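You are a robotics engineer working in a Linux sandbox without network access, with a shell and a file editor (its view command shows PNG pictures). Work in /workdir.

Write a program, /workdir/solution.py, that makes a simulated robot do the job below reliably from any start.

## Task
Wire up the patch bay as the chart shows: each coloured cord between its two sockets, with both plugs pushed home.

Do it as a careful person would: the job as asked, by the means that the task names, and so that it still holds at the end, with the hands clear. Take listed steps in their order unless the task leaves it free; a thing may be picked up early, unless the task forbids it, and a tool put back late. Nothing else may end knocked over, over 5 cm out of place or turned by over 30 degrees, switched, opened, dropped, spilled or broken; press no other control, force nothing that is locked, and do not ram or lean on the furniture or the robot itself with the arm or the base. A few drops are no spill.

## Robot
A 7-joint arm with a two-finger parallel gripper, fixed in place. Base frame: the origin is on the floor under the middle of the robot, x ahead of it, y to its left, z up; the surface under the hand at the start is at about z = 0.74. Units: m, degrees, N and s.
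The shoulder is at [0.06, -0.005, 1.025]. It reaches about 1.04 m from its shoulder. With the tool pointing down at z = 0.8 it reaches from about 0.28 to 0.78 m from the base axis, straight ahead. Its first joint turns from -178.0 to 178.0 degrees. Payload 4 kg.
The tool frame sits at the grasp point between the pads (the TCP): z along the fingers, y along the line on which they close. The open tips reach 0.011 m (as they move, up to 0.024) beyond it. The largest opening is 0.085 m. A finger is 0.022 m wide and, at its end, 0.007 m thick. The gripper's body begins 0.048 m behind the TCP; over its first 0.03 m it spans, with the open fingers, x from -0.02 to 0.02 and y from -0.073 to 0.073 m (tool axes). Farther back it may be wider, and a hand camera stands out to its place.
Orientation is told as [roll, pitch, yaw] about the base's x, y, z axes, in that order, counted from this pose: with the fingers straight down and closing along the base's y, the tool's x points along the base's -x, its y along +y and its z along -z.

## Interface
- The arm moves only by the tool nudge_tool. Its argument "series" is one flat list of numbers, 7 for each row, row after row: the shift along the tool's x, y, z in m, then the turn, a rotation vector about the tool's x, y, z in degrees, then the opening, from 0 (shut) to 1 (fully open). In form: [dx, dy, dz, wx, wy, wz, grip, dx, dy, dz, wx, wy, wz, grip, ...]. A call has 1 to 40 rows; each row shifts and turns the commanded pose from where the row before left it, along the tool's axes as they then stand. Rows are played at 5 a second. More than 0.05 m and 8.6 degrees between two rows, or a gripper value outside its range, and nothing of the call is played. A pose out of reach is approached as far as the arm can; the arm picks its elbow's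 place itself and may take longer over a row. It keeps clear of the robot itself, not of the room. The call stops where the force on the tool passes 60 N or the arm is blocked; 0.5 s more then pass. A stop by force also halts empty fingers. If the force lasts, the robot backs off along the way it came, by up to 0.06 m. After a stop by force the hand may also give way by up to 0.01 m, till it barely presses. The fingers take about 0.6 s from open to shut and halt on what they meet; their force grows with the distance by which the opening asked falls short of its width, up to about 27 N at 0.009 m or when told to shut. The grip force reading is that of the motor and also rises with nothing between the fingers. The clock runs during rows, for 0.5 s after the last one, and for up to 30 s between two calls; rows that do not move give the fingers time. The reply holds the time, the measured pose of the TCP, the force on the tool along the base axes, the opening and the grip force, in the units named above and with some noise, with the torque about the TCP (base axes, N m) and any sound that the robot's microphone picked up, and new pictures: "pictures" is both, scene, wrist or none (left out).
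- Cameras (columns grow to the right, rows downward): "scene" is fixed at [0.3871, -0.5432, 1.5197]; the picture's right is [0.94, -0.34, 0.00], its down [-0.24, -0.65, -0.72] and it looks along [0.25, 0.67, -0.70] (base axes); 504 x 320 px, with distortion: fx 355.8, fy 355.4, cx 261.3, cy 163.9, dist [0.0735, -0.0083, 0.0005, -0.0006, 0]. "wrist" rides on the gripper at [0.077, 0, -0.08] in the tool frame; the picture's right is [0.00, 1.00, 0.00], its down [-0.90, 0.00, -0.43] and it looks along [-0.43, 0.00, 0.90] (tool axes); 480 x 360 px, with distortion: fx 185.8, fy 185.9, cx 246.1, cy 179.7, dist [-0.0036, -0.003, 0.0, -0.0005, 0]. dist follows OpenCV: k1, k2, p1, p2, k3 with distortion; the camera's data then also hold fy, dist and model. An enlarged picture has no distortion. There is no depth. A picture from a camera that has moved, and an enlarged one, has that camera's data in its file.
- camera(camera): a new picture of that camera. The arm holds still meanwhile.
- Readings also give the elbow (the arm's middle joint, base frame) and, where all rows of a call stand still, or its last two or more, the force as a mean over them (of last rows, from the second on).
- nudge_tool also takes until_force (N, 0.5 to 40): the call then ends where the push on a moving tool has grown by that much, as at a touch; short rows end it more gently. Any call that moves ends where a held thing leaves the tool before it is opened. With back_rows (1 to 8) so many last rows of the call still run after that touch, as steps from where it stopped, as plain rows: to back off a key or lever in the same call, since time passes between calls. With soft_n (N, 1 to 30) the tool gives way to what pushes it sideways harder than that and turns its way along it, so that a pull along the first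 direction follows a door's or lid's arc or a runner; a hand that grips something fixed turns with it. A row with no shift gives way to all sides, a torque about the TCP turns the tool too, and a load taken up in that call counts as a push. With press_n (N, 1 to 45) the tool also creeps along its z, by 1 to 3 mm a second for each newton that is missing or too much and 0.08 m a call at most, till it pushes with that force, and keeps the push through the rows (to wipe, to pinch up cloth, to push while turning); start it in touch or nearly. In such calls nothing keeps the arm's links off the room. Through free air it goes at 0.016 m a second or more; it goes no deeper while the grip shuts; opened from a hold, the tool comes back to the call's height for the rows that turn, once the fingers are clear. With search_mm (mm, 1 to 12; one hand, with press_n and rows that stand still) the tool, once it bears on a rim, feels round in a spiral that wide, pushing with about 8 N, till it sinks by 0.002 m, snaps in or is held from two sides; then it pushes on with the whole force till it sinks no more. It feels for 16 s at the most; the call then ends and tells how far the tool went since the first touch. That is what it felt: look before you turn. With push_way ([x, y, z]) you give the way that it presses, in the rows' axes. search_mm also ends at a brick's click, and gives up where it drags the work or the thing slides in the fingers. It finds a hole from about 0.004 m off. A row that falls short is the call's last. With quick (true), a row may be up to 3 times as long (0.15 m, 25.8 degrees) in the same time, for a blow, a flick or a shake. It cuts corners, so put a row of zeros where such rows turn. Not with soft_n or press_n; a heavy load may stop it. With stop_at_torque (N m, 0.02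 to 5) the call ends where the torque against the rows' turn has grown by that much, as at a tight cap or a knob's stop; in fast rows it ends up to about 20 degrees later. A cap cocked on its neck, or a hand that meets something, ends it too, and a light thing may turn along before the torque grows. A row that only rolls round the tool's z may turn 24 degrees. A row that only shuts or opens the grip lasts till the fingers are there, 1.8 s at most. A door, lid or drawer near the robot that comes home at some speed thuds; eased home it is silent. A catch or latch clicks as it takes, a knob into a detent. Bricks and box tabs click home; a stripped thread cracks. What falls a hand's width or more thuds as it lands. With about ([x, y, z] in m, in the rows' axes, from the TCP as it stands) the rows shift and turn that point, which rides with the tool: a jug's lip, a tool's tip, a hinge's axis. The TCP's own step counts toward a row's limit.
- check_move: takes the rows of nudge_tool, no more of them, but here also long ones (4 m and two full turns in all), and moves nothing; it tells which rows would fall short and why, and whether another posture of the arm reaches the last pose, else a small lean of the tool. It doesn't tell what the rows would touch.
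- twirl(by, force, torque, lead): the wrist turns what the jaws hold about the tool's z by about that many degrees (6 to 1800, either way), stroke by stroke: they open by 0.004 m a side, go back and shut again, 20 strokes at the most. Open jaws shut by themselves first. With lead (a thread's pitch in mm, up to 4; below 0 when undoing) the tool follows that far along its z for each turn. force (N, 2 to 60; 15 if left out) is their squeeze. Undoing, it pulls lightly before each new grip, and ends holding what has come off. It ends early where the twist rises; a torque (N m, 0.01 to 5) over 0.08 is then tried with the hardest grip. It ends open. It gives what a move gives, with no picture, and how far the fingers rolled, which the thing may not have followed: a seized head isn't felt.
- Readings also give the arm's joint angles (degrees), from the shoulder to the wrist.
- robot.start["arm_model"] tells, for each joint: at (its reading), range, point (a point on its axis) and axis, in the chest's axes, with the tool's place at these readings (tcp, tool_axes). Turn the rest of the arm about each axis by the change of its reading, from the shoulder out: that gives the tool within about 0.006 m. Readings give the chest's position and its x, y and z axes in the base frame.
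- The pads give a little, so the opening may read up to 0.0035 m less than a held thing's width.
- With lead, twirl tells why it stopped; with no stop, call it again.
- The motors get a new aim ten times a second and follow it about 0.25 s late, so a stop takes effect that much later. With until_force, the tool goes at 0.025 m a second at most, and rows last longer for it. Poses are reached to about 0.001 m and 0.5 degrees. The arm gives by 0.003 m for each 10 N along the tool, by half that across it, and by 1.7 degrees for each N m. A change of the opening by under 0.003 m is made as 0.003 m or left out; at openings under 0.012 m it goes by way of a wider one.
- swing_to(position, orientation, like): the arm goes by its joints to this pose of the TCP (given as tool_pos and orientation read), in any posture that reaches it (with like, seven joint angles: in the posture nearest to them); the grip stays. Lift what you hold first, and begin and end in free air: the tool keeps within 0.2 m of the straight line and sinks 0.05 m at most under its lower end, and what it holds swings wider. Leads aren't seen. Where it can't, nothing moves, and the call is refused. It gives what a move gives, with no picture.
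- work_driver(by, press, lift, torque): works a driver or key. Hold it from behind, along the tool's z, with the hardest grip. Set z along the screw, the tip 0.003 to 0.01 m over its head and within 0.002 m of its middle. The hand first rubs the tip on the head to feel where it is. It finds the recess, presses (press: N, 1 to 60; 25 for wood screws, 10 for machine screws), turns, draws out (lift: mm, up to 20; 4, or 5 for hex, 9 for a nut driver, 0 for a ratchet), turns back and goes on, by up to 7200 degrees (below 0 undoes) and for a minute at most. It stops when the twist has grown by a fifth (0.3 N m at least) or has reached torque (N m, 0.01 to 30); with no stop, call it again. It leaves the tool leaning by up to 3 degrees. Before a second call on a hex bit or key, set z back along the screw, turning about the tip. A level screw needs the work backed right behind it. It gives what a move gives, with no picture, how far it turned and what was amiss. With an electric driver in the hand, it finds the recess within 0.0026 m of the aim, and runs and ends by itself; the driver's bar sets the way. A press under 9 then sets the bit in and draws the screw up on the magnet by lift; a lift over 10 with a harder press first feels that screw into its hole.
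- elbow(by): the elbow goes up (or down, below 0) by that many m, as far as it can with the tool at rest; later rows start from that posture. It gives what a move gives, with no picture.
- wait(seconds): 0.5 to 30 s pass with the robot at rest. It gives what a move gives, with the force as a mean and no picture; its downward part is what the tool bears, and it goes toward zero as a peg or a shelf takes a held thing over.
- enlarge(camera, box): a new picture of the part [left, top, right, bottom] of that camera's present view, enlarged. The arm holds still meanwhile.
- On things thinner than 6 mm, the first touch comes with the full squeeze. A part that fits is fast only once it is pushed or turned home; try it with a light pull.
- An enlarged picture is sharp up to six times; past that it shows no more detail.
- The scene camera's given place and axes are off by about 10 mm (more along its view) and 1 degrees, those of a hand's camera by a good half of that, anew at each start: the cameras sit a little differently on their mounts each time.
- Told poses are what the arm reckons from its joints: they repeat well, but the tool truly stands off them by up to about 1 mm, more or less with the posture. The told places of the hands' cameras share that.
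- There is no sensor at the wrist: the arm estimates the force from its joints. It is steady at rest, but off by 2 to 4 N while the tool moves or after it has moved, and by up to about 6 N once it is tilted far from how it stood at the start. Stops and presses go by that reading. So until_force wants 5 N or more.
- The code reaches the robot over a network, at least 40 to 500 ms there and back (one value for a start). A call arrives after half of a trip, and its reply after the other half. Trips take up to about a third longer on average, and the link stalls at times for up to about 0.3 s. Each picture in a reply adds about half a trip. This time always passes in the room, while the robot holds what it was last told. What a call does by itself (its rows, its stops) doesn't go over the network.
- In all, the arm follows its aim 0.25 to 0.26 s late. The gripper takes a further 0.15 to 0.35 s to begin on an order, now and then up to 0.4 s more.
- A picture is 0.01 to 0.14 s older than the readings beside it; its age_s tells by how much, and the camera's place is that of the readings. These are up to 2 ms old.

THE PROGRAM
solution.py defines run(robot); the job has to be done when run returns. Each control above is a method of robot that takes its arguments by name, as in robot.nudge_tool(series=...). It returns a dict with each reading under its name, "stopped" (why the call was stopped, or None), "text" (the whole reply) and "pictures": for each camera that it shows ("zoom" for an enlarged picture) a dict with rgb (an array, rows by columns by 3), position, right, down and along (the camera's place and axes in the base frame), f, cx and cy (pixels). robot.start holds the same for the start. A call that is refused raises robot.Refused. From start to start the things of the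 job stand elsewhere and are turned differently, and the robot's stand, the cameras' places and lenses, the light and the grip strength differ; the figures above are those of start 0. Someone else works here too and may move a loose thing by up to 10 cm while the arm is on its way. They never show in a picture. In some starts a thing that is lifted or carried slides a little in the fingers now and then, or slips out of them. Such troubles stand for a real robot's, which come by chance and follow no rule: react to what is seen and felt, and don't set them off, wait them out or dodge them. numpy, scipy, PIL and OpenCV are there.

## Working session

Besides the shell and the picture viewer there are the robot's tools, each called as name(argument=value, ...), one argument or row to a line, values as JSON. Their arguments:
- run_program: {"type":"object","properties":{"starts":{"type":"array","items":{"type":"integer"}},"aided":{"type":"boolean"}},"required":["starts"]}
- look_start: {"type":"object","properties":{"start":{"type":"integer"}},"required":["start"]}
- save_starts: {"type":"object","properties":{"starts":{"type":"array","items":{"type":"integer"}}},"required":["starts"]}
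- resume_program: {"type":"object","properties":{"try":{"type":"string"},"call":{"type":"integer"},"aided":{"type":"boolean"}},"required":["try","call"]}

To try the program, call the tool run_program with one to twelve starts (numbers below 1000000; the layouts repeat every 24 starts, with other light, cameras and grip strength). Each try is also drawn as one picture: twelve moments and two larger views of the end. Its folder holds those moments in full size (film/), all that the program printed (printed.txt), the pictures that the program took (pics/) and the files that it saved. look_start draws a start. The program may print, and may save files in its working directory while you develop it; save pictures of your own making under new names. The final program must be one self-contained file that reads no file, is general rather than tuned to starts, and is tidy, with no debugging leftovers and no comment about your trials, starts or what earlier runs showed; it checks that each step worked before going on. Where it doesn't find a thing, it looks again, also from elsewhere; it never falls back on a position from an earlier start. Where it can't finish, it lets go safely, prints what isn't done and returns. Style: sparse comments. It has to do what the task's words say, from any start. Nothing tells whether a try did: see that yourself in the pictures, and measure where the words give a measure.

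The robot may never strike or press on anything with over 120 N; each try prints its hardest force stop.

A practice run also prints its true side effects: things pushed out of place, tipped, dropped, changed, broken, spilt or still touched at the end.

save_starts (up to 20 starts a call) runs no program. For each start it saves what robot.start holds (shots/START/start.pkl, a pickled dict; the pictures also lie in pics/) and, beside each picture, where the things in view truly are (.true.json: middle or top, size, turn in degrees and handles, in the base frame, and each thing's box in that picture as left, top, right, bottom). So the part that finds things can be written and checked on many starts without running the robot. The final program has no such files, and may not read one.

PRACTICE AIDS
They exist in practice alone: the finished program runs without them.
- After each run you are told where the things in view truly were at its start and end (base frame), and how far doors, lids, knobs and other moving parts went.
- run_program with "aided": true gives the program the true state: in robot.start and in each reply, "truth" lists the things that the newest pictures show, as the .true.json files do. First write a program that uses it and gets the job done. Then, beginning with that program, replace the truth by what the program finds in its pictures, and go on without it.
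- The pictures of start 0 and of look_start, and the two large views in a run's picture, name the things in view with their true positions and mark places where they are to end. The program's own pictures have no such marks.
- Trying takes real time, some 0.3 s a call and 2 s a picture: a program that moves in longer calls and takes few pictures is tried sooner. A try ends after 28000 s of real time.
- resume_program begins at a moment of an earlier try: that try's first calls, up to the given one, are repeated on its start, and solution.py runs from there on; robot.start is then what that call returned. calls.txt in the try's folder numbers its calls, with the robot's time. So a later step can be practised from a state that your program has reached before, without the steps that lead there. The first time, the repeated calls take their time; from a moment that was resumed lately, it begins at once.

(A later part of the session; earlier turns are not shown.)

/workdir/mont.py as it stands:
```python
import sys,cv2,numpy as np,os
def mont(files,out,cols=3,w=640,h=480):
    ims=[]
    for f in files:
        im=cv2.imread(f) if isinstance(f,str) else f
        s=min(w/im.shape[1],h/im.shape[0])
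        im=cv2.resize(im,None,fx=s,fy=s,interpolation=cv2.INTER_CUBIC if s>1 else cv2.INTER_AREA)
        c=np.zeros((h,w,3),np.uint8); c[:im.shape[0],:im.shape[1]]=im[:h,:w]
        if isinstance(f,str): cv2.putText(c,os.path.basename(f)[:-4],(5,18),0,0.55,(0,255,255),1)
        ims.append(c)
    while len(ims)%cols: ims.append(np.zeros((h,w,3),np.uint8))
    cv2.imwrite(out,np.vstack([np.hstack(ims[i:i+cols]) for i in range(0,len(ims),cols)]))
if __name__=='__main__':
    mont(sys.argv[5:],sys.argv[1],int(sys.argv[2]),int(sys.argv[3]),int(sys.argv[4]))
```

```bash
cd /workdir; for s in 25 29 36 39; do echo "=== $s"; grep -n -B9 -A1 -m2 "SHOULDER touch" runs/014_start$s/log.txt | grep -v picture | cut -c1-330 | head -24;  done
```

```text
=== 25
207-  #145 nu t=278 p=[540, 371, 814] o=[0, -30, -75] F=[-16, -8, 46] w=0.0133 q=[48, 67, -6, 43, 30, 89, 48] real 10/424 
208-  #146 nu t=280 p=[539, 370, 814] o=[0, -29, -75] F=[-4, 0, 5] w=0.0133 q=[47, 66, -7, 45, 30, 88, 48] real 9/433 
209-pushed [-0.6  2.  -7.5] 
211-measured 0.00 [-11.4   0.   13. ] 65.1
212-  #148 nu t=282 p=[539, 370, 815] o=[0, -29, -75] F=[-2, 0, 1] w=0.0211 q=[47, 66, -7, 45, 30, 88, 48] real 9/444 
213-  #149 nu t=285 p=[545, 352, 867] o=[0, 0, -74] F=[-2, 1, 0] w=0.0211 q=[27, 50, -20, 65, 17, 68, 59] real 9/453 
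214-  #150 nu t=286 p=[545, 352, 867] o=[0, 0, -74] F=[-3, 0, 0] w=0.0086 q=[27, 50, -20, 65, 17, 68, 59] real 5/458 
215-  #151 nu t=288 p=[545, 352, 847] o=[0, 0, -74] F=[-2, -1, 3] w=0.0086 q=[27, 52, -20, 66, 17, 65, 59] real 9/467 stopped in row 8: TOUCH
216:SHOULDER touch [ 0.8 -1.1  3.4] 0.0086 True
--
538-  #367 nu t=760 p=[545, 257, 819] o=[0, -32, -90] F=[-4, 2, 5] w=0.0133 q=[53, 62, 30, 60, -1, 80, 57] real 12/1482 
539-pushed [ 0.   1.3 -3.2] 
541-measured 0.10 [-1.6 -1.8 27.6] 60.5
542-  in hand: believed [-5.3  0.  21.7] 59 true [-9.7 -0.5 15.8] 59 tip err [-0.2  0.7 -7.3] z 0.797
543-  #369 nu t=763 p=[545, 257, 820] o=[0, -32, -90] F=[-1, -1, 4] w=0.0211 q=[53, 62, 31, 60, -1, 80, 57] real 17/1500 
544-  #370 nu t=766 p=[546, 239, 868] o=[0, 0, -89] F=[-2, 0, -1] w=0.0211 q=[37, 41, 18, 82, -14, 59, 76] real 13/1513 
545-  #371 nu t=767 p=[546, 238, 868] o=[0, 0, -89] F=[-2, -1, 0] w=0.0086 q=[37, 41, 18, 82, -14, 59, 76] real 5/1518 
546-  #372 nu t=769 p=[545, 238, 849] o=[0, 0, -89] F=[-2, -1, 3] w=0.0086 q=[36, 43, 18, 83, -14, 56, 76] real 12/1530 stopped in row 8: TOUCH
547:SHOULDER touch [-0.2 -1.2  5. ] 0.0086 True
=== 29
631-  #422 nu t=899 p=[566, 193, 819] o=[0, -30, -94] F=[-4, 2, 4] w=0.0133 q=[26, 59, -17, 64, 37, 83, 36] real 10/1764 
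632-pushed [ 2.   3.1 -0.3] 
634-measured 0.00 [-5.3 -0.4  3. ] 36.7
635-  in hand: believed [-5.2 -0.  17.9] 61 true [-8.6 -0.7 16.3] 60 tip err [ 1.6  1.4 -3.1] z 0.796
636-  #424 nu t=902 p=[566, 192, 818] o=[0, -30, -94] F=[-2, 1, 3] w=0.0211 q=[26, 59, -17, 64, 37, 83, 36] real 11/1777 
637-  #425 nu t=905 p=[563, 174, 867] o=[0, 0, -94] F=[-1, 0, 0] w=0.0211 q=[2, 44, -31, 82, 24, 61, 49] real 10/1788 
638-  #426 nu t=906 p=[562, 175, 867] o=[0, 0, -94] F=[-1, 0, 0] w=0.0086 q=[2, 44, -31, 83, 24, 60, 49] real 1/1789 
639-  #427 nu t=908 p=[563, 176, 847] o=[0, 0, -94] F=[0, 0, 1] w=0.0090 q=[2, 45, -30, 84, 25, 57, 48] real 8/1796 stopped in row 8: TOUCH
640:SHOULDER touch [ 0.4 -0.2  3.5] 0.009 True
=== 36
622-  #416 nu t=885 p=[546, 238, 819] o=[0, -31, -86] F=[-1, 0, 5] w=0.0140 q=[32, 58, -18, 65, 38, 82, 36] real 12/1659 
623-pushed [ 0.5  0.  -0.6] 
625-measured 0.00 [-5.5  0.7 17.1] 50.7
626-  in hand: believed [-5.  0. 19.] 60 true [-7.  -0.2 15.7] 59 tip err [ 0.5 -0.1 -3.9] z 0.796
627-  #418 nu t=888 p=[546, 238, 820] o=[0, -30, -86] F=[0, -1, 1] w=0.0203 q=[32, 58, -18, 65, 38, 82, 36] real 14/1675 
628-  #419 nu t=890 p=[547, 224, 868] o=[0, 0, -86] F=[-1, 1, -1] w=0.0203 q=[7, 44, -32, 82, 25, 61, 50] real 9/1684 
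629-  #420 nu t=892 p=[547, 224, 868] o=[0, 0, -86] F=[-1, 1, -1] w=0.0094 q=[7, 44, -32, 82, 25, 61, 50] real 2/1686 
630-  #421 nu t=894 p=[547, 223, 847] o=[0, 0, -86] F=[0, 0, 2] w=0.0094 q=[7, 46, -31, 83, 25, 58, 50] real 8/1694 stopped in row 8: TOUCH
631:SHOULDER touch [ 0.5 -0.8  3.8] 0.0094 True
--
1009-bay 0.38 [-1.  1.] 0.0
1011-FINAL {(0, 1): (0.75, 4.0)}
1012-PROUD (0, 1)
1013-  #678 nu t=1478 p=[546, 224, 1011] o=[0, 0, -68] F=[-1, 0, 0] w=0.0211 q=[1, 41, -50, 67, 30, 84, 67] real 1/2734 
1014-  #679 nu t=1484 p=[546, 224, 869] o=[0, 0, -68] F=[-1, 0, 0] w=0.0211 q=[0, 49, -46, 81, 36, 65, 61] real 7/2740 
1015-  #680 nu t=1485 p=[546, 224, 869] o=[0, 0, -68] F=[-1, 0, 0] w=0.0086 q=[0, 49, -46, 81, 36, 65, 61] real 4/2744 
1016-  #681 nu t=1488 p=[547, 224, 848] o=[0, 0, -68] F=[-2, 0, 0] w=0.0094 q=[1, 50, -45, 82, 37, 63, 60] real 9/2753 stopped in row 8: TOUCH
1017:SHOULDER touch [0.4 0.5 4.5] 0.0094 True
=== 39
642-  #429 nu t=946 p=[526, 335, 812] o=[0, -33, -89] F=[-4, 1, 4] w=0.0132 q=[41, 70, -21, 42, 39, 98, 34] real 9/1894 
643-pushed [-1.   2.6 -9.2] 
645-measured 0.15 [-7.2  2.6 16.7] 57.0
646-  in hand: believed [-4.5  0.  21.5] 58 true [-15.9   0.4  10.9] 57 tip err [  0.3   3.2 -15.1] z 0.798
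647-  #431 nu t=949 p=[526, 335, 812] o=[0, -33, -89] F=[-2, 1, -2] w=0.0212 q=[41, 70, -21, 42, 39, 98, 34] real 18/1913 
648-  #432 nu t=952 p=[529, 316, 866] o=[0, 0, -88] F=[-1, -2, -2] w=0.0212 q=[16, 49, -35, 74, 28, 65, 38] real 16/1929 
649-  #433 nu t=953 p=[528, 316, 866] o=[0, 0, -88] F=[-1, -2, -2] w=0.0084 q=[16, 49, -35, 74, 28, 65, 38] real 3/1932 
650-  #434 nu t=955 p=[528, 316, 858] o=[0, 0, -88] F=[-1, -1, 1] w=0.0084 q=[16, 50, -35, 75, 28, 64, 38] real 6/1937 stopped in row 4: TOUCH
651:SHOULDER touch [ 0.4 -1.4 14.6] 0.0084 True
--
996-bay 0.49 [-1. -0.] 0.0
998-FINAL {(0, 1): (0.77, 4.5)}
999-PROUD (0, 1)
1000-  #669 nu t=1496 p=[527, 317, 1010] o=[0, 0, -69] F=[-1, -1, -2] w=0.0212 q=[35, 37, 3, 60, -2, 83, 78] real 1/3001 
1001-  #670 nu t=1502 p=[527, 317, 869] o=[0, 0, -69] F=[0, -2, 0] w=0.0212 q=[36, 44, 3, 75, -2, 61, 78] real 8/3009 
1002-  #671 nu t=1504 p=[528, 317, 869] o=[0, 0, -69] F=[0, -2, 0] w=0.0088 q=[36, 44, 3, 75, -2, 61, 78] real 4/3013 
1003-  #672 nu t=1506 p=[526, 317, 850] o=[0, 0, -69] F=[-1, 0, 0] w=0.0092 q=[36, 45, 3, 76, -2, 59, 78] real 9/3022 stopped in row 7: TOUCH
1004:SHOULDER touch [-1.4  0.2  7.3] 0.0092 True
```

```bash
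cd /workdir; f(){ sed -n "$2,$3p" runs/014_start$1/log.txt | grep -v picture | cut -c1-420; echo; }; f 25 196 226; f 36 612 640; f 36 1016 1030
```

```text
measured 0.51 [-5.8 -0.1 21.1] 60.6
lean 106 29
  #138 nu t=266 p=[539, 368, 864] o=[0, -30, -75] F=[-2, 0, -1] w=0.0140 q=[47, 63, -7, 43, 30, 93, 50] real 8/382 
measured 0.09 [-5.2 -0.1 22.1] 60.6
  #141 nu t=268 p=[540, 368, 864] o=[0, -30, -75] F=[-2, 0, -1] w=0.0140 q=[47, 63, -7, 43, 30, 93, 51] real 3/388 
  #142 nu t=270 p=[540, 369, 838] o=[0, -29, -75] F=[-2, 0, -1] w=0.0140 q=[47, 64, -7, 44, 30, 90, 49] real 9/397 stopped in row 7: TOUCH
touch [ 0.   0.5 16.5]
  #143 nu t=273 p=[540, 369, 823] o=[0, -30, -75] F=[-8, -2, 22] w=0.0137 q=[47, 66, -7, 44, 30, 89, 49] real 11/407 
  #144 nu t=275 p=[540, 369, 822] o=[0, -30, -75] F=[-13, -6, 35] w=0.0137 q=[48, 66, -6, 44, 30, 90, 48] real 8/415 
  #145 nu t=278 p=[540, 371, 814] o=[0, -30, -75] F=[-16, -8, 46] w=0.0133 q=[48, 67, -6, 43, 30, 89, 48] real 10/424 
  #146 nu t=280 p=[539, 370, 814] o=[0, -29, -75] F=[-4, 0, 5] w=0.0133 q=[47, 66, -7, 45, 30, 88, 48] real 9/433 
pushed [-0.6  2.  -7.5] 
measured 0.00 [-11.4   0.   13. ] 65.1
  #148 nu t=282 p=[539, 370, 815] o=[0, -29, -75] F=[-2, 0, 1] w=0.0211 q=[47, 66, -7, 45, 30, 88, 48] real 9/444 
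  #149 nu t=285 p=[545, 352, 867] o=[0, 0, -74] F=[-2, 1, 0] w=0.0211 q=[27, 50, -20, 65, 17, 68, 59] real 9/453 
  #150 nu t=286 p=[545, 352, 867] o=[0, 0, -74] F=[-3, 0, 0] w=0.0086 q=[27, 50, -20, 65, 17, 68, 59] real 5/458 
  #151 nu t=288 p=[545, 352, 847] o=[0, 0, -74] F=[-2, -1, 3] w=0.0086 q=[27, 52, -20, 66, 17, 65, 59] real 9/467 stopped in row 8: TOUCH
SHOULDER touch [ 0.8 -1.1  3.4] 0.0086 True
  #153 nu t=291 p=[545, 353, 846] o=[0, 0, -74] F=[-7, -5, 25] w=0.0094 q=[27, 51, -20, 67, 17, 64, 59] real 10/478 
  #154 nu t=293 p=[546, 353, 845] o=[0, 0, -74] F=[-9, -6, 35] w=0.0101 q=[26, 51, -20, 67, 17, 64, 59] real 10/488 
  #155 nu t=296 p=[548, 354, 844] o=[0, 0, -74] F=[-11, -8, 44] w=0.0211 q=[26, 52, -20, 67, 17, 64, 59] real 13/501 
  #156 nu t=299 p=[545, 353, 846] o=[0, 0, -74] F=[-4, 0, 6] w=0.0090 q=[27, 51, -20, 67, 17, 65, 59] real 10/511 
SHOULDER pushed [ 0.7 -0.6  2.4] 0.009 
  #157 nu t=301 p=[544, 353, 846] o=[0, 0, -74] F=[-2, 0, 1] w=0.0203 q=[27, 51, -20, 67, 17, 65, 58] real 7/518 
  #158 nu t=303 p=[545, 353, 888] o=[0, 0, -74] F=[-2, 0, 0] w=0.0207 q=[27, 49, -20, 64, 16, 70, 59] real 8/526 
  #159 nu t=307 p=[544, 353, 977] o=[0, 0, -74] F=[-2, -1, 1] w=0.0207 q=[28, 45, -21, 54, 15, 83, 61] real 2/528 

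measured 0.42 [-5.   0.5 19. ] 59.6
  in hand: believed [-5.  0. 19.] 60 true [-5.4 -0.6 18.5] 59 tip err [-1.1 -0.3 -0.7] z 0.836
  #411 nu t=873 p=[546, 238, 862] o=[0, -30, -86] F=[-2, 1, 2] w=0.0144 q=[31, 55, -19, 64, 38, 87, 39] real 5/1585 
  #412 nu t=875 p=[546, 238, 839] o=[0, -30, -86] F=[-2, 1, 5] w=0.0144 q=[32, 57, -18, 64, 38, 84, 37] real 15/1601 stopped in row 7: TOUCH
touch [ 0.6  0.4 19.2]
  #413 nu t=878 p=[546, 238, 827] o=[0, -31, -86] F=[-5, -2, 22] w=0.0144 q=[32, 58, -18, 65, 38, 83, 36] real 16/1617 
  #414 nu t=880 p=[546, 238, 821] o=[1, -31, -87] F=[-9, -3, 36] w=0.0140 q=[32, 59, -17, 65, 39, 83, 36] real 16/1633 
  #415 nu t=883 p=[546, 239, 818] o=[1, -32, -87] F=[-10, -3, 44] w=0.0140 q=[32, 59, -17, 64, 39, 83, 36] real 14/1647 
  #416 nu t=885 p=[546, 238, 819] o=[0, -31, -86] F=[-1, 0, 5] w=0.0140 q=[32, 58, -18, 65, 38, 82, 36] real 12/1659 
pushed [ 0.5  0.  -0.6] 
measured 0.00 [-5.5  0.7 17.1] 50.7
  in hand: believed [-5.  0. 19.] 60 true [-7.  -0.2 15.7] 59 tip err [ 0.5 -0.1 -3.9] z 0.796
  #418 nu t=888 p=[546, 238, 820] o=[0, -30, -86] F=[0, -1, 1] w=0.0203 q=[32, 58, -18, 65, 38, 82, 36] real 14/1675 
  #419 nu t=890 p=[547, 224, 868] o=[0, 0, -86] F=[-1, 1, -1] w=0.0203 q=[7, 44, -32, 82, 25, 61, 50] real 9/1684 
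  #420 nu t=892 p=[547, 224, 868] o=[0, 0, -86] F=[-1, 1, -1] w=0.0094 q=[7, 44, -32, 82, 25, 61, 50] real 2/1686 
  #421 nu t=894 p=[547, 223, 847] o=[0, 0, -86] F=[0, 0, 2] w=0.0094 q=[7, 46, -31, 83, 25, 58, 50] real 8/1694 stopped in row 8: TOUCH
SHOULDER touch [ 0.5 -0.8  3.8] 0.0094 True
  #423 nu t=897 p=[548, 224, 846] o=[0, 0, -86] F=[-6, -4, 26] w=0.0094 q=[8, 46, -30, 83, 26, 58, 49] real 11/1706 
  #424 nu t=899 p=[548, 224, 846] o=[0, 0, -86] F=[-9, -6, 36] w=0.0094 q=[8, 46, -30, 83, 26, 58, 49] real 8/1714 
  #425 nu t=902 p=[548, 224, 845] o=[0, 0, -86] F=[-12, -7, 46] w=0.0094 q=[8, 46, -30, 83, 26, 58, 49] real 9/1723 
  #426 nu t=904 p=[547, 224, 847] o=[0, 0, -86] F=[-2, 0, 5] w=0.0094 q=[8, 46, -30, 83, 25, 58, 50] real 7/1730 
SHOULDER pushed [ 0.2 -0.3  3.8] 0.0094 
  #427 nu t=905 p=[547, 224, 847] o=[0, 0, -87] F=[-1, -1, 0] w=0.0211 q=[8, 46, -30, 83, 25, 58, 50] real 4/1735 
  #428 nu t=908 p=[547, 224, 889] o=[0, 0, -87] F=[-1, 0, -1] w=0.0211 q=[7, 43, -32, 80, 24, 64, 51] real 3/1737 
  #429 nu t=912 p=[547, 224, 977] o=[0, 0, -86] F=[0, 0, -1] w=0.0211 q=[7, 38, -34, 71, 20, 77, 54] real 2/1740 

  #681 nu t=1488 p=[547, 224, 848] o=[0, 0, -68] F=[-2, 0, 0] w=0.0094 q=[1, 50, -45, 82, 37, 63, 60] real 9/2753 stopped in row 8: TOUCH
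SHOULDER touch [0.4 0.5 4.5] 0.0094 True
  #683 nu t=1490 p=[547, 224, 846] o=[0, 0, -68] F=[-5, -5, 25] w=0.0094 q=[1, 50, -45, 83, 38, 62, 60] real 10/2764 
  #684 nu t=1493 p=[547, 225, 845] o=[0, 0, -68] F=[-8, -4, 35] w=0.0094 q=[1, 50, -44, 83, 38, 62, 59] real 10/2775 
  #685 nu t=1495 p=[547, 225, 845] o=[0, 0, -68] F=[-12, -7, 44] w=0.0094 q=[1, 50, -44, 83, 38, 62, 59] real 10/2785 heard: snap
  #686 nu t=1497 p=[547, 225, 847] o=[0, 0, -68] F=[-2, 0, 5] w=0.0094 q=[1, 50, -44, 83, 37, 62, 60] real 8/2793 
SHOULDER pushed [0.3 0.9 3.6] 0.0094 snap
  #687 nu t=1499 p=[547, 225, 847] o=[0, 0, -68] F=[-2, 0, -2] w=0.0211 q=[1, 50, -44, 83, 37, 63, 60] real 6/2799 
  #688 nu t=1501 p=[546, 224, 888] o=[0, 0, -68] F=[0, 0, -1] w=0.0211 q=[1, 47, -46, 80, 35, 68, 62] real 8/2807 
  #689 nu t=1506 p=[546, 224, 976] o=[0, 0, -68] F=[0, -1, -2] w=0.0211 q=[1, 42, -48, 71, 30, 79, 66] real 3/2810 
```

```bash
cd /workdir; f(){ sed -n "$2,$3p" runs/014_start$1/log.txt | grep -v picture | cut -c1-420; echo; }; f 29 620 650; f 39 630 660; f 39 1004 1012; f 25 530 555
```

```text
measured 0.00 [-4.6 -0.7 19.2] 62.2
  in hand: believed [-5.2 -0.  17.9] 61 true [-5.7 -0.9 20.5] 61 tip err [0.2 1.4 2. ] z 0.835
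  #416 nu t=884 p=[564, 189, 861] o=[0, -29, -94] F=[-2, 1, 3] w=0.0140 q=[25, 55, -18, 64, 36, 86, 38] real 5/1671 
  #417 nu t=886 p=[564, 190, 850] o=[0, -29, -94] F=[-2, 0, 3] w=0.0140 q=[25, 56, -18, 64, 36, 85, 37] real 13/1684 stopped in row 5: TOUCH
touch [-0.   0.3 30.7]
  #418 nu t=890 p=[566, 192, 831] o=[0, -30, -94] F=[-1, 0, 2] w=0.0137 q=[26, 58, -18, 63, 37, 85, 36] real 29/1713 the tool went since the first touch: [0.0014, 0.002, -0.0189] | stopped in row 17: it sank and bears again, or is held from two sides
searched [ 1.8  2.4 11.5] True 
  #419 nu t=892 p=[566, 192, 830] o=[0, -31, -94] F=[-6, -1, 24] w=0.0137 q=[27, 58, -17, 63, 37, 85, 36] real 13/1726 
  #420 nu t=895 p=[566, 193, 823] o=[0, -31, -94] F=[-10, -2, 34] w=0.0137 q=[27, 59, -17, 63, 37, 85, 35] real 15/1741 
  #421 nu t=897 p=[566, 193, 818] o=[0, -31, -94] F=[-14, -2, 44] w=0.0133 q=[27, 60, -17, 63, 37, 84, 35] real 13/1754 
  #422 nu t=899 p=[566, 193, 819] o=[0, -30, -94] F=[-4, 2, 4] w=0.0133 q=[26, 59, -17, 64, 37, 83, 36] real 10/1764 
pushed [ 2.   3.1 -0.3] 
measured 0.00 [-5.3 -0.4  3. ] 36.7
  in hand: believed [-5.2 -0.  17.9] 61 true [-8.6 -0.7 16.3] 60 tip err [ 1.6  1.4 -3.1] z 0.796
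  #424 nu t=902 p=[566, 192, 818] o=[0, -30, -94] F=[-2, 1, 3] w=0.0211 q=[26, 59, -17, 64, 37, 83, 36] real 11/1777 
  #425 nu t=905 p=[563, 174, 867] o=[0, 0, -94] F=[-1, 0, 0] w=0.0211 q=[2, 44, -31, 82, 24, 61, 49] real 10/1788 
  #426 nu t=906 p=[562, 175, 867] o=[0, 0, -94] F=[-1, 0, 0] w=0.0086 q=[2, 44, -31, 83, 24, 60, 49] real 1/1789 
  #427 nu t=908 p=[563, 176, 847] o=[0, 0, -94] F=[0, 0, 1] w=0.0090 q=[2, 45, -30, 84, 25, 57, 48] real 8/1796 stopped in row 8: TOUCH
SHOULDER touch [ 0.4 -0.2  3.5] 0.009 True
  #429 nu t=911 p=[564, 176, 847] o=[1, 0, -94] F=[-4, -2, 25] w=0.0090 q=[2, 45, -30, 84, 25, 57, 48] real 7/1805 
  #430 nu t=913 p=[565, 176, 846] o=[1, 0, -94] F=[-7, -3, 35] w=0.0094 q=[2, 45, -30, 84, 25, 57, 48] real 8/1813 
  #431 nu t=915 p=[564, 176, 845] o=[1, 0, -94] F=[-9, -4, 45] w=0.0097 q=[2, 45, -30, 84, 25, 56, 48] real 9/1822 
  #432 nu t=917 p=[563, 176, 847] o=[0, 0, -94] F=[0, 0, 6] w=0.0090 q=[2, 45, -30, 84, 25, 57, 48] real 8/1829 
SHOULDER pushed [ 0.4 -0.1  2.8] 0.009 
  #433 nu t=919 p=[563, 176, 847] o=[0, 0, -94] F=[-2, 0, 1] w=0.0203 q=[2, 45, -30, 84, 25, 57, 48] real 7/1836 
  #434 nu t=922 p=[563, 175, 889] o=[0, 0, -93] F=[-1, 0, 0] w=0.0207 q=[2, 42, -31, 81, 23, 63, 50] real 5/1841 
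  #435 nu t=926 p=[563, 175, 978] o=[0, 0, -93] F=[0, 0, 1] w=0.0207 q=[1, 38, -33, 72, 20, 76, 53] real 2/1844 

measured 0.45 [-4.5  1.4 21.5] 57.7
  in hand: believed [-4.5  0.  21.5] 58 true [-5.8  1.3 21.7] 58 tip err [ 0.3  1.3 -0.5] z 0.835
  #423 nu t=930 p=[527, 332, 863] o=[0, -32, -88] F=[-1, 0, 0] w=0.0132 q=[40, 65, -23, 42, 40, 102, 35] real 5/1795 
  #424 nu t=932 p=[527, 333, 850] o=[0, -32, -88] F=[-1, 0, 2] w=0.0132 q=[40, 66, -22, 43, 40, 100, 35] real 12/1807 stopped in row 6: TOUCH
touch [ 0.1  0.5 28.5]
  #425 nu t=937 p=[527, 333, 833] o=[0, -33, -89] F=[-1, 0, 1] w=0.0132 q=[41, 68, -22, 41, 40, 100, 35] real 32/1838 the tool went since the first touch: [-0.0009, 0.0007, -0.016] | stopped in row 20: it sank and bears again, or is held from two sides
searched [-0.7  0.9 11.5] True 
  #426 nu t=939 p=[527, 334, 830] o=[0, -34, -89] F=[-7, -5, 24] w=0.0132 q=[41, 69, -21, 40, 40, 101, 34] real 17/1856 
  #427 nu t=942 p=[526, 335, 817] o=[0, -34, -89] F=[-9, -4, 32] w=0.0132 q=[42, 70, -21, 41, 40, 100, 34] real 16/1872 
  #428 nu t=944 p=[526, 336, 812] o=[0, -34, -89] F=[-13, -8, 44] w=0.0132 q=[42, 70, -21, 41, 40, 99, 34] real 13/1884 
  #429 nu t=946 p=[526, 335, 812] o=[0, -33, -89] F=[-4, 1, 4] w=0.0132 q=[41, 70, -21, 42, 39, 98, 34] real 9/1894 
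pushed [-1.   2.6 -9.2] 
measured 0.15 [-7.2  2.6 16.7] 57.0
  in hand: believed [-4.5  0.  21.5] 58 true [-15.9   0.4  10.9] 57 tip err [  0.3   3.2 -15.1] z 0.798
  #431 nu t=949 p=[526, 335, 812] o=[0, -33, -89] F=[-2, 1, -2] w=0.0212 q=[41, 70, -21, 42, 39, 98, 34] real 18/1913 
  #432 nu t=952 p=[529, 316, 866] o=[0, 0, -88] F=[-1, -2, -2] w=0.0212 q=[16, 49, -35, 74, 28, 65, 38] real 16/1929 
  #433 nu t=953 p=[528, 316, 866] o=[0, 0, -88] F=[-1, -2, -2] w=0.0084 q=[16, 49, -35, 74, 28, 65, 38] real 3/1932 
  #434 nu t=955 p=[528, 316, 858] o=[0, 0, -88] F=[-1, -1, 1] w=0.0084 q=[16, 50, -35, 75, 28, 64, 38] real 6/1937 stopped in row 4: TOUCH
SHOULDER touch [ 0.4 -1.4 14.6] 0.0084 True
  #436 nu t=957 p=[529, 316, 856] o=[0, 0, -88] F=[-5, -5, 24] w=0.0088 q=[16, 50, -34, 75, 28, 64, 38] real 9/1947 
  #437 nu t=960 p=[527, 317, 847] o=[0, 0, -88] F=[-10, -6, 35] w=0.0100 q=[16, 50, -34, 76, 29, 63, 38] real 9/1957 
  #438 nu t=962 p=[527, 317, 847] o=[0, 0, -88] F=[-14, -9, 45] w=0.0088 q=[16, 50, -34, 76, 29, 63, 38] real 7/1963 
  #439 nu t=964 p=[527, 317, 849] o=[-1, 0, -88] F=[-3, 0, 5] w=0.0088 q=[16, 50, -34, 75, 28, 63, 38] real 6/1970 
SHOULDER pushed [-0.7  0.1  5.9] 0.0088 
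  #440 nu t=966 p=[528, 318, 849] o=[-1, 0, -88] F=[0, 1, -1] w=0.0208 q=[16, 50, -34, 75, 28, 64, 38] real 4/1974 
  #441 nu t=968 p=[529, 316, 891] o=[-1, 0, -88] F=[0, 0, -2] w=0.0208 q=[16, 48, -35, 72, 26, 69, 40] real 6/1980 
  #442 nu t=972 p=[529, 316, 977] o=[-1, 0, -88] F=[0, 0, -2] w=0.0208 q=[17, 43, -36, 63, 24, 81, 43] real 4/1984 

SHOULDER touch [-1.4  0.2  7.3] 0.0092 True
  #674 nu t=1508 p=[528, 317, 848] o=[0, 0, -69] F=[-8, -5, 24] w=0.0096 q=[35, 45, 2, 76, -2, 58, 78] real 10/3033 
  #675 nu t=1511 p=[527, 317, 848] o=[0, 0, -69] F=[-10, -7, 35] w=0.0092 q=[35, 45, 2, 77, -2, 58, 78] real 10/3043 
  #676 nu t=1513 p=[527, 318, 848] o=[0, 0, -69] F=[-14, -10, 45] w=0.0092 q=[35, 45, 2, 77, -2, 58, 78] real 11/3054 
  #677 nu t=1515 p=[527, 318, 849] o=[0, 0, -69] F=[-4, -1, 4] w=0.0092 q=[35, 45, 2, 77, -2, 59, 78] real 8/3062 
SHOULDER pushed [-0.8  0.5  6.2] 0.0092 
  #678 nu t=1517 p=[527, 318, 848] o=[0, 0, -69] F=[-1, -1, -1] w=0.0212 q=[35, 45, 2, 77, -2, 58, 78] real 7/3069 
  #679 nu t=1519 p=[528, 318, 890] o=[0, 0, -69] F=[-1, -1, -2] w=0.0212 q=[35, 42, 2, 74, -1, 64, 77] real 10/3079 

  in hand: believed [-5.3  0.  21.7] 59 true [-5.  -0.  23.2] 59 tip err [0.9 0.4 1.4] z 0.834
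  #362 nu t=749 p=[545, 256, 864] o=[0, -32, -90] F=[-3, 1, 2] w=0.0133 q=[54, 59, 33, 58, -1, 85, 59] real 4/1414 
  #363 nu t=751 p=[545, 256, 841] o=[0, -32, -90] F=[-2, 1, 2] w=0.0133 q=[54, 60, 32, 59, -1, 82, 58] real 15/1429 stopped in row 7: TOUCH
touch [ 0.3  0.6 18.9]
  #364 nu t=754 p=[546, 256, 832] o=[0, -32, -90] F=[-8, 1, 26] w=0.0133 q=[54, 62, 32, 59, -1, 82, 57] real 11/1440 
  #365 nu t=756 p=[545, 257, 824] o=[0, -32, -90] F=[-11, 0, 34] w=0.0133 q=[54, 62, 31, 59, -1, 82, 57] real 13/1453 
  #366 nu t=758 p=[545, 257, 818] o=[0, -32, -90] F=[-14, -2, 45] w=0.0133 q=[54, 63, 31, 59, -1, 81, 57] real 16/1469 
  #367 nu t=760 p=[545, 257, 819] o=[0, -32, -90] F=[-4, 2, 5] w=0.0133 q=[53, 62, 30, 60, -1, 80, 57] real 12/1482 
pushed [ 0.   1.3 -3.2] 
measured 0.10 [-1.6 -1.8 27.6] 60.5
  in hand: believed [-5.3  0.  21.7] 59 true [-9.7 -0.5 15.8] 59 tip err [-0.2  0.7 -7.3] z 0.797
  #369 nu t=763 p=[545, 257, 820] o=[0, -32, -90] F=[-1, -1, 4] w=0.0211 q=[53, 62, 31, 60, -1, 80, 57] real 17/1500 
  #370 nu t=766 p=[546, 239, 868] o=[0, 0, -89] F=[-2, 0, -1] w=0.0211 q=[37, 41, 18, 82, -14, 59, 76] real 13/1513 
  #371 nu t=767 p=[546, 238, 868] o=[0, 0, -89] F=[-2, -1, 0] w=0.0086 q=[37, 41, 18, 82, -14, 59, 76] real 5/1518 
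  #372 nu t=769 p=[545, 238, 849] o=[0, 0, -89] F=[-2, -1, 3] w=0.0086 q=[36, 43, 18, 83, -14, 56, 76] real 12/1530 stopped in row 8: TOUCH
SHOULDER touch [-0.2 -1.2  5. ] 0.0086 True
  #374 nu t=772 p=[546, 239, 848] o=[0, 0, -89] F=[-9, -3, 26] w=0.0094 q=[36, 43, 17, 83, -14, 56, 76] real 10/1540 
  #375 nu t=774 p=[546, 239, 847] o=[0, 0, -89] F=[-11, -4, 35] w=0.0097 q=[36, 43, 17, 83, -14, 56, 76] real 10/1551 
  #376 nu t=777 p=[546, 239, 847] o=[0, 0, -89] F=[-15, -6, 45] w=0.0090 q=[36, 43, 17, 83, -14, 56, 76] real 9/1560 
  #377 nu t=778 p=[545, 238, 848] o=[0, 0, -89] F=[-4, 0, 4] w=0.0090 q=[36, 43, 17, 83, -14, 56, 76] real 8/1568 
SHOULDER pushed [-0.  -1.1  4. ] 0.009 
  #378 nu t=780 p=[546, 238, 846] o=[0, 0, -89] F=[-2, 0, 2] w=0.0207 q=[36, 43, 17, 83, -14, 56, 76] real 6/1574 
  #379 nu t=782 p=[547, 238, 890] o=[0, 0, -89] F=[-2, -2, -1] w=0.0207 q=[36, 40, 17, 80, -12, 62, 74] real 11/1585 
```

```bash
cd /workdir; grep -vE "^  #|^STATE|^bay|in hand|^measured|^lean" runs/014_start34/log.txt | cut -c1-230 | sed -n 1,60p
```

```text
CAL [ 0.0047  0.0015  0.0009  0.004  -0.0037 -0.0043] [0.6074 0.2343 0.7857] -2.52 10 0.06
chart ['blue', 'orange', 'red', 'white', 'green', 'yellow', 'pink', 'purple', 'red', 'blue', 'green', 'yellow', 'white', 'orange', 'purple', 'pink']
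chart ['blue', 'orange', 'red', 'white', 'green', 'yellow', 'pink', 'purple', 'red', 'blue', 'green', 'yellow', 'white', 'orange', 'purple', 'pink']
chart at [0.305 0.044 0.117] [[-0.03, 0.5, -0.86], [-1.0, -0.01, 0.02], [0.0, 0.86, 0.5]]
hints {'orange': ([-0.054, -0.262, -0.033], 1.81), 'yellow': ([0.174, -0.251, -0.038], 1.78), 'blue': ([0.02, -0.257, -0.029], 1.83), 'pink': ([0.096, -0.254, -0.033], 1.8), 'white': ([0.07, 0.253, -0.029], 1.64), 'red': ([-0.005,
== red (0, 2) twin None laid False
pair 0.92[12, 251, 16]-90/0 0.90[-22, 249, 16]-92/0  err [0.1, 0.1, 1.0] 0 (true slope 0)
plan 17 (0.42, 0.42, [0.0036, -0.0, 0.02], [0.94, -0.0, -0.34], False)
above 0.85[-21, 249, 16]-90/0 [ 0.8 -0.8  0. ]  err [0.8, -0.8, 1.0] 1 (true slope 0)
== red (0, 2) twin None laid True
pair 0.94[-165, -135, 7]-78/0  err [-1.4, 0.6, 1.2] 9 (true slope 1)
plan 35 (1.63, 0.0, [-0.0065, -0.0, 0.0185], [0.5, -0.0, 0.87], True)
above 0.90[-165, -133, 7]-78/0 [-0.5  1.8  0. ]  err [-2.0, 2.3, 1.2] 9 (true slope 1)
touch [-0.  -0.2 27.5]
searched [-0.1 -2.4  8.1] True 
pushed [-0.1 -1.4 -3.6] snap
== red (1, 0) twin (0, 2) laid False
wide 0.89[-134, 200, 10]101/-29
pair 0.93[-135, 201, 7]96/0  err [0.6, 0.1, 1.0] 0 (true slope 0)
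plan 20 (1.11, 0.25, [-0.0065, 0.0, 0.0185], [0.5, 0.0, 0.87], False)
above 0.92[-135, 199, 7]96/0 [ 0.3 -1.7  0. ]  err [0.9, -1.6, 1.0] 1 (true slope 0)
TROUBLE the fingers met something beside the plug
== red (1, 0) twin (0, 2) laid False
wide 0.88[-134, 199, 10]100/-29
pair 0.94[-135, 201, 7]96/0  err [0.7, 0.1, 0.2] 0 (true slope 0)
plan 20 (2.03, 1.05, [-0.0071, -0.0, 0.0194], [0.5, -0.0, 0.87], False)
above 0.93[-135, 199, 7]96/0 [ 0.2 -1.5  0. ]  err [0.8, -1.4, 0.2] 1 (true slope 0)
TROUBLE the fingers met something beside the plug
== red (1, 0) twin (0, 2) laid False
wide 0.88[-134, 200, 10]100/-29
pair 0.93[-135, 201, 7]96/0  err [0.6, 0.5, 1.0] 0 (true slope 0)
plan 19 (1.91, 1.15, [-0.0054, -0.0, 0.0202], [0.69, -0.0, 0.72], False)
above 0.92[-134, 200, 7]96/0 [ 1.  -1.2  0. ]  err [1.6, -0.7, 1.0] 1 (true slope 0)
TROUBLE the fingers met something beside the plug
== red (1, 0) twin (0, 2) laid False
wide 0.88[-135, 201, 7]96/0
pair 0.93[-135, 201, 7]96/0  err [0.6, 0.0, 1.0] 0 (true slope 0)
plan 20 (2.3, 1.25, [-0.0065, 0.0, 0.0185], [0.5, -0.0, 0.87], False)
above 0.92[-134, 199, 7]96/0 [ 0.7 -1.6  0. ]  err [1.2, -1.6, 1.0] 1 (true slope 0)
TROUBLE the fingers met something beside the plug
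== red (1, 0) twin (0, 2) laid False
wide 0.88[-134, 200, 10]100/-29
pair 0.92[-135, 201, 7]96/0  err [0.6, 0.3, 1.0] 1 (true slope 0)
plan 20 (2.3, 1.4, [-0.0054, -0.0, 0.0202], [0.69, -0.0, 0.72], False)
above 0.93[-134, 200, 7]96/0 [ 0.6 -1.3  0. ]  err [1.2, -0.9, 1.0] 0 (true slope 0)
TROUBLE the fingers met something beside the plug
== red (1, 0) twin (0, 2) laid False
wide 0.88[-134, 199, 10]101/-29
pair 0.93[-135, 201, 7]96/0  err [0.7, 0.1, 0.2] 0 (true slope 0)
plan 19 (3.21, 2.45, [-0.0061, 0.0, 0.0208], [0.69, -0.0, 0.72], False)
above 0.92[-134, 200, 7]96/0 [ 0.7 -0.7  0. ]  err [1.3, -0.6, 0.2] 0 (true slope 0)
TROUBLE the fingers met something beside the plug
== blue (0, 0) twin None laid False
pair 0.94[3, -258, 16]89/0 0.93[37, -257, 16]90/0 
plan 61 (0.28, 0.26, [0.0017, -0.0, 0.0177], [1.0, 0.0, 0.0], False)
above 0.91[37, -256, 16]90/0 [0.3 0.6 0. ] 
== blue (0, 0) twin None laid True
pair 0.93[-166, 325, 8]90/-5 
plan 35 (0.74, 0.0, [-0.0059, 0.0, 0.0175], [0.5, 0.0, 0.87], False)
above 0.87[-166, 324, 8]89/-5 [ 0.3 -0.6  0. ] 
```

```bash
cd /workdir; cat sheet.py off.py; cat src/b_bay.py | sed -n 1,156p
```

```text
import sys,glob,pickle,cv2,re
from mont import mont
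def load(run,pat='.',lo=0,hi=99999,cam=None):
    out=[]
    for f in sorted(glob.glob(f'runs/{run}/c[0-9]*.pkl')):
        if not lo<=int(f[-8:-4])<=hi: continue
        d=pickle.load(open(f,'rb'))
        if re.search(pat,d['tag']) and (cam is None or d['kw'].get('camera')==cam): out.append(d)
    return out
def tile(d):
    im=list(d['pictures'].values())[-1]['rgb'][:,:,::-1].copy()
    cv2.putText(im,'%d %s'%(d['n'],d['tag']),(5,16),0,0.5,(0,255,255),1); return im
if __name__=='__main__':
    runs,pat,cols=sys.argv[1].split(','),sys.argv[2],int(sys.argv[3])
    lo,hi=(int(sys.argv[4]),int(sys.argv[5])) if len(sys.argv)>5 else (0,99999)
    cam=sys.argv[6] if len(sys.argv)>6 else None
    ims=[tile(d) for r in runs for d in load(r,pat,lo,hi,cam)]
    w=min(640,1900//cols); h=int(w*max(i.shape[0]/i.shape[1] for i in ims)); mont(ims,'v/a.png',cols,w,h); print(len(ims))
import sys,pickle,os,glob,json,time
os.chdir('/workdir')
import numpy as np,cv2
def lib(*parts):
    g={'__name__':'offline'}
    for p in parts: exec(compile(open(f'src/{p}.py').read(),f'src/{p}.py','exec'),g)
    return g
from sheet import load
from mont import mont

# ---------------------------------------------------------------- the bay

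class Bay:
    """Socket (row, column): row 0 is the front row, column 0 the leftmost."""

    GRID = np.array([[(row - 0.5) * ROW_GAP, (3.5 - col) * PITCH, 0.0] for row in (0, 1) for col in range(8)])

    def __init__(self, centre, yaw):
        self.centre, self.yaw = np.array(centre, float), float(yaw)
        self.axes = turn(UP, yaw)
        self.table = self.centre[2] - BAY_HEIGHT

    def at(self, x, y, z=0.0):
        return self.centre + self.axes @ [x, y, z]

    def local(self, points):
        return (points - self.centre) @ self.axes

    def covers(self, points):
        return (np.abs(self.local(points)[..., :2]) < BAY_HALF).all(-1)

    def hides(self, point, eye):
        rise = self.centre[2] - point[2]
        return rise > 0 and self.covers(point + (eye - point) * rise / (eye[2] - point[2]))

    def floors(self, points):
        """The heights on which a thing at these points may lie, lowest first."""
        return self.table + np.where(self.covers(points)[..., None], BAY_HEIGHT, [0, MAT_HEIGHT])

    def discs(self):
        return self.centre + self.GRID @ self.axes.T

    def socket(self, place):
        return self.discs()[8 * place[0] + place[1]] + NUT_HEIGHT * UP


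def bright_discs(view, level):
    """Pixel centres of round, light patches of a socket's size on a dark ground."""
    grey = cv2.resize(view.rgb.min(2), None, fx=3, fy=3, interpolation=cv2.INTER_CUBIC)
    middle = np.percentile(grey, 60)
    found = []
    for gain in (1.0, 0.85, 1.15, 0.7, 1.35, 1.6):
        mask = (grey > min(gain * middle, 240)).astype(np.uint8)
        for line in cv2.findContours(mask, cv2.RETR_LIST, cv2.CHAIN_APPROX_NONE)[0]:
            area = -cv2.contourArea(line, True)
            if area < 120 or len(line) > 900:
                continue
            centre, (a, b), _ = cv2.fitEllipse(line)
            if not a > 0.3 * b or abs(area / (np.pi * a * b / 4) - 1) > 0.04:
                continue
            rim = view.on_level((line[::4, 0] - 1) / 3, level)[:, :2]
            radii = np.linalg.norm(rim - rim.mean(0), axis=1)
            uv = (np.array(centre) - 1) / 3
            if 0.0075 < radii.mean() < 0.0125 and radii.std() < 0.13 * radii.mean() \
                    and all(norm(uv - other) > a / 6 for other in found):
                found.append(uv)
    return np.array(found).reshape(-1, 2)


def match_grid(points, least):
    """The bay whose sockets best explain points on its top, or None."""
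    best, best_score = None, least - 0.5
    xy, grid = points[:, :2], Bay.GRID[:, :2]
    for i, j in zip(*np.nonzero(xy[:, None, 1] > xy[None, :, 1])):
        along = xy[i] - xy[j]
        steps = round(norm(along) / PITCH)
        if not 2 <= steps <= 4 or abs(norm(along) / steps / PITCH - 1) > 0.1:
            continue
        c, s = along[[1, 0]] / (steps * PITCH)
        shape = grid @ np.array([[c, -s], [s, c]])
        guess = xy[i] + shape[None] - shape[:, None]
        gaps = np.linalg.norm(guess[:, :, None] - xy, axis=-1).min(2)
        scores = np.clip(1.3 - gaps / 0.008, 0, 1).sum(1)
        k = scores.argmax()
        if scores[k] > best_score:
            best_score = scores[k]
            best = Bay([*guess[k].mean(0), points[0, 2]], -np.degrees(np.arctan2(s, c)))
    return best


def pair_discs(view, discs, bay, reach):
    if not len(discs):
        return np.zeros(0, int), discs
    gaps = np.linalg.norm(bay.discs()[:, None] - view.on_level(discs, bay.centre[2]), axis=2)
    hit = np.nonzero(gaps.min(1) < reach)[0]
    return hit, discs[gaps.argmin(1)[hit]]


def calibrate(views, bay):
    """Fit the camera's mount and the bay's place to several views of the sockets."""
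    discs = [bright_discs(view, bay.centre[2]) for view in views]
    x = np.r_[np.zeros(6), bay.centre, bay.yaw]

    def misses(x, pairs):
        model = Bay(x[6:9], x[9]).discs()
        out = [x[:3] / 0.05, x[3:6] / 0.1]
        for view, (hit, uv) in zip(views, pairs):
            view.correct(x[:6])
            out.append((view.project(model[hit]) - uv).ravel() * views[0].f[0] / view.f[0])
        return np.concatenate(out)

    pairs = []
    for view, seen in zip(views, discs):
        view.correct(x[:6])
        own = match_grid(view.on_level(seen, bay.centre[2]), 12) if len(seen) else None
        agrees = own is not None and norm(own.centre - bay.centre) < 0.03
        pairs.append(pair_discs(view, seen, own, 0.008 if agrees else 0) if own else pair_discs(view, seen, bay, 0))
    for reach in (0.004, 0.002, 0.002):
        fit = least_squares(misses, x, args=(pairs,), loss='soft_l1', f_scale=0.4, x_scale='jac')
        x = fit.x
        misses(x, pairs)
        bay = Bay(x[6:9], x[9])
        pairs = [pair_discs(view, seen, bay, reach) for view, seen in zip(views, discs)]
    return x[:6], bay, sum(len(hit) >= 10 for hit, _ in pairs), float(np.median(np.abs(fit.fun)))


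def markings(view, bay, half, step):
    """The light markings around the bay as seen from straight above, and where they could be seen."""
    x, y = np.meshgrid(*[np.arange(-n, n + 1) * step for n in np.round(half / step)], indexing='ij')
    points = bay.centre + x[..., None] * bay.axes[:, 0] + y[..., None] * bay.axes[:, 1]
    uv = view.project(points).astype(np.float32)
    light = np.log(cv2.remap(view.rgb.min(2).astype(np.float32), uv, None, cv2.INTER_LINEAR) + 25)
    seen = cv2.erode(np.uint8(view.shows(uv) & (view.depth(points) > 0.05)), np.ones((9, 9), np.uint8))
    detail = cv2.GaussianBlur(light, (0, 0), 0.0012 / step) - cv2.GaussianBlur(light, (0, 0), 0.004 / step)
    return np.tanh(detail / 0.15) * seen, np.float32(seen)


class Panel:
    """Remembers how the bay's top looks, to find it again when its sockets are covered."""

    def __init__(self, views, bay):
        self.looks = {}
        for step in (0.001, 0.002):
            marks, seen = np.sum([markings(view, bay, BAY_HALF - 0.002, step) for view in views], 0)
            self.looks[step] = marks / np.maximum(seen, 1)

    def search(self, view, bay, reach, turns, step):
        look, found = self.looks[step], []
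        for yaw in turns:
            turned = Bay(bay.centre, bay.yaw + yaw)
            marks = markings(view, turned, BAY_HALF - 0.002 + reach, step)[0]
            scores = cv2.matchTemplate(marks, look, cv2.TM_CCORR) / np.sum(look * look)
            at = np.unravel_index(scores.argmax(), scores.shape)
            found.append((float(scores[at]), Bay(turned.at(*(at - (np.array(scores.shape) - 1) / 2) * step), turned.yaw)))
        return max(found, key=lambda item: item[0])

    def find(self, view, bay):
        """Where the bay stands now, and how well the picture shows it."""
        fine = np.arange(-1.5, 1.6, 0.5)
        score, here = self.search(view, bay, 0.004, fine, 0.001)
        if score < 0.45:
            far_score, far = self.search(view, self.search(view, bay, 0.13, np.arange(-40, 41, 2), 0.002)[1], 0.004, fine, 0.001)
            if far_score > 1.2 * score:
                return far_score, far
        return score, here
```

```bash
cd /workdir; grep -n -B6 -A2 -m3 "TROUBLE the fingers met" runs/014_start34/log.txt | cut -c1-300; python3 sheet.py 014_start34 "above red|scene trouble" 4 0 130
```

```text
119-plan 20 (1.11, 0.25, [-0.0065, 0.0, 0.0185], [0.5, 0.0, 0.87], False)
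120-  #87 nu t=177 p=[481, 428, 798] o=[0, 60, -94] F=[2, 2, 2] w=0.0291 q=[-15, 80, -61, 106, 9, -1, 78] real 2/209 
121-  #88 enlarge picture above red
122-above 0.92[-135, 199, 7]96/0 [ 0.3 -1.7  0. ]  err [0.9, -1.6, 1.0] 1 (true slope 0)
123-  #89 nu t=180 p=[481, 426, 770] o=[0, 60, -93] F=[0, 2, 2] w=0.0291 q=[-15, 84, -60, 106, 12, -2, 79] real 3/213 stopped in row 8: TOUCH
124-  #90 nu t=181 p=[481, 426, 770] o=[0, 60, -93] F=[0, 1, 3] w=0.0291 q=[-15, 83, -60, 106, 11, -2, 78] real 2/215 stopped in row 2: TOUCH
125:TROUBLE the fingers met something beside the plug
126-  #91 enlarge picture scene trouble
127-  #92 nu t=182 p=[481, 426, 770] o=[0, 60, -93] F=[0, 2, 3] w=0.0291 q=[-15, 83, -60, 106, 11, -2, 78] real 1/217 
--
140-plan 20 (2.03, 1.05, [-0.0071, -0.0, 0.0194], [0.5, -0.0, 0.87], False)
141-  #100 nu t=202 p=[475, 429, 797] o=[0, 60, -114] F=[2, 2, 2] w=0.0332 q=[-5, 74, -53, 121, 5, -38, 62] real 3/233 
142-  #101 enlarge picture above red
143-above 0.93[-135, 199, 7]96/0 [ 0.2 -1.5  0. ]  err [0.8, -1.4, 0.2] 1 (true slope 0)
144-  #102 nu t=204 p=[476, 427, 770] o=[0, 60, -114] F=[2, 2, 2] w=0.0332 q=[-5, 78, -51, 120, 8, -40, 62] real 3/236 stopped in row 8: TOUCH
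145-  #103 nu t=206 p=[476, 426, 770] o=[0, 60, -113] F=[2, 2, 2] w=0.0332 q=[-5, 77, -51, 120, 9, -39, 62] real 2/239 stopped in row 2: TOUCH
146:TROUBLE the fingers met something beside the plug
147-  #104 enlarge picture scene trouble
148-  #105 nu t=208 p=[477, 427, 770] o=[0, 60, -113] F=[3, 2, 1] w=0.0284 q=[-5, 77, -51, 120, 9, -39, 62] real 3/242 
--
161-plan 19 (1.91, 1.15, [-0.0054, -0.0, 0.0202], [0.69, -0.0, 0.72], False)
162-  #113 nu t=227 p=[484, 430, 801] o=[0, 46, -73] F=[3, 3, 1] w=0.0284 q=[1, 64, -42, 87, -15, 33, 98] real 2/259 
163-  #114 enlarge picture above red
164-above 0.92[-134, 200, 7]96/0 [ 1.  -1.2  0. ]  err [1.6, -0.7, 1.0] 1 (true slope 0)
165-  #115 nu t=230 p=[486, 430, 773] o=[0, 46, -73] F=[0, 1, 2] w=0.0281 q=[1, 68, -42, 86, -14, 31, 100] real 2/262 stopped in row 8: TOUCH
166-  #116 nu t=231 p=[485, 429, 773] o=[0, 46, -73] F=[1, 1, 2] w=0.0281 q=[1, 68, -43, 86, -14, 31, 100] real 3/265 stopped in row 2: TOUCH
167:TROUBLE the fingers met something beside the plug
168-  #117 enlarge picture scene trouble
169-  #118 nu t=232 p=[485, 429, 773] o=[0, 46, -73] F=[1, 1, 2] w=0.0284 q=[1, 68, -43, 86, -14, 31, 100] real 2/267 
10
```

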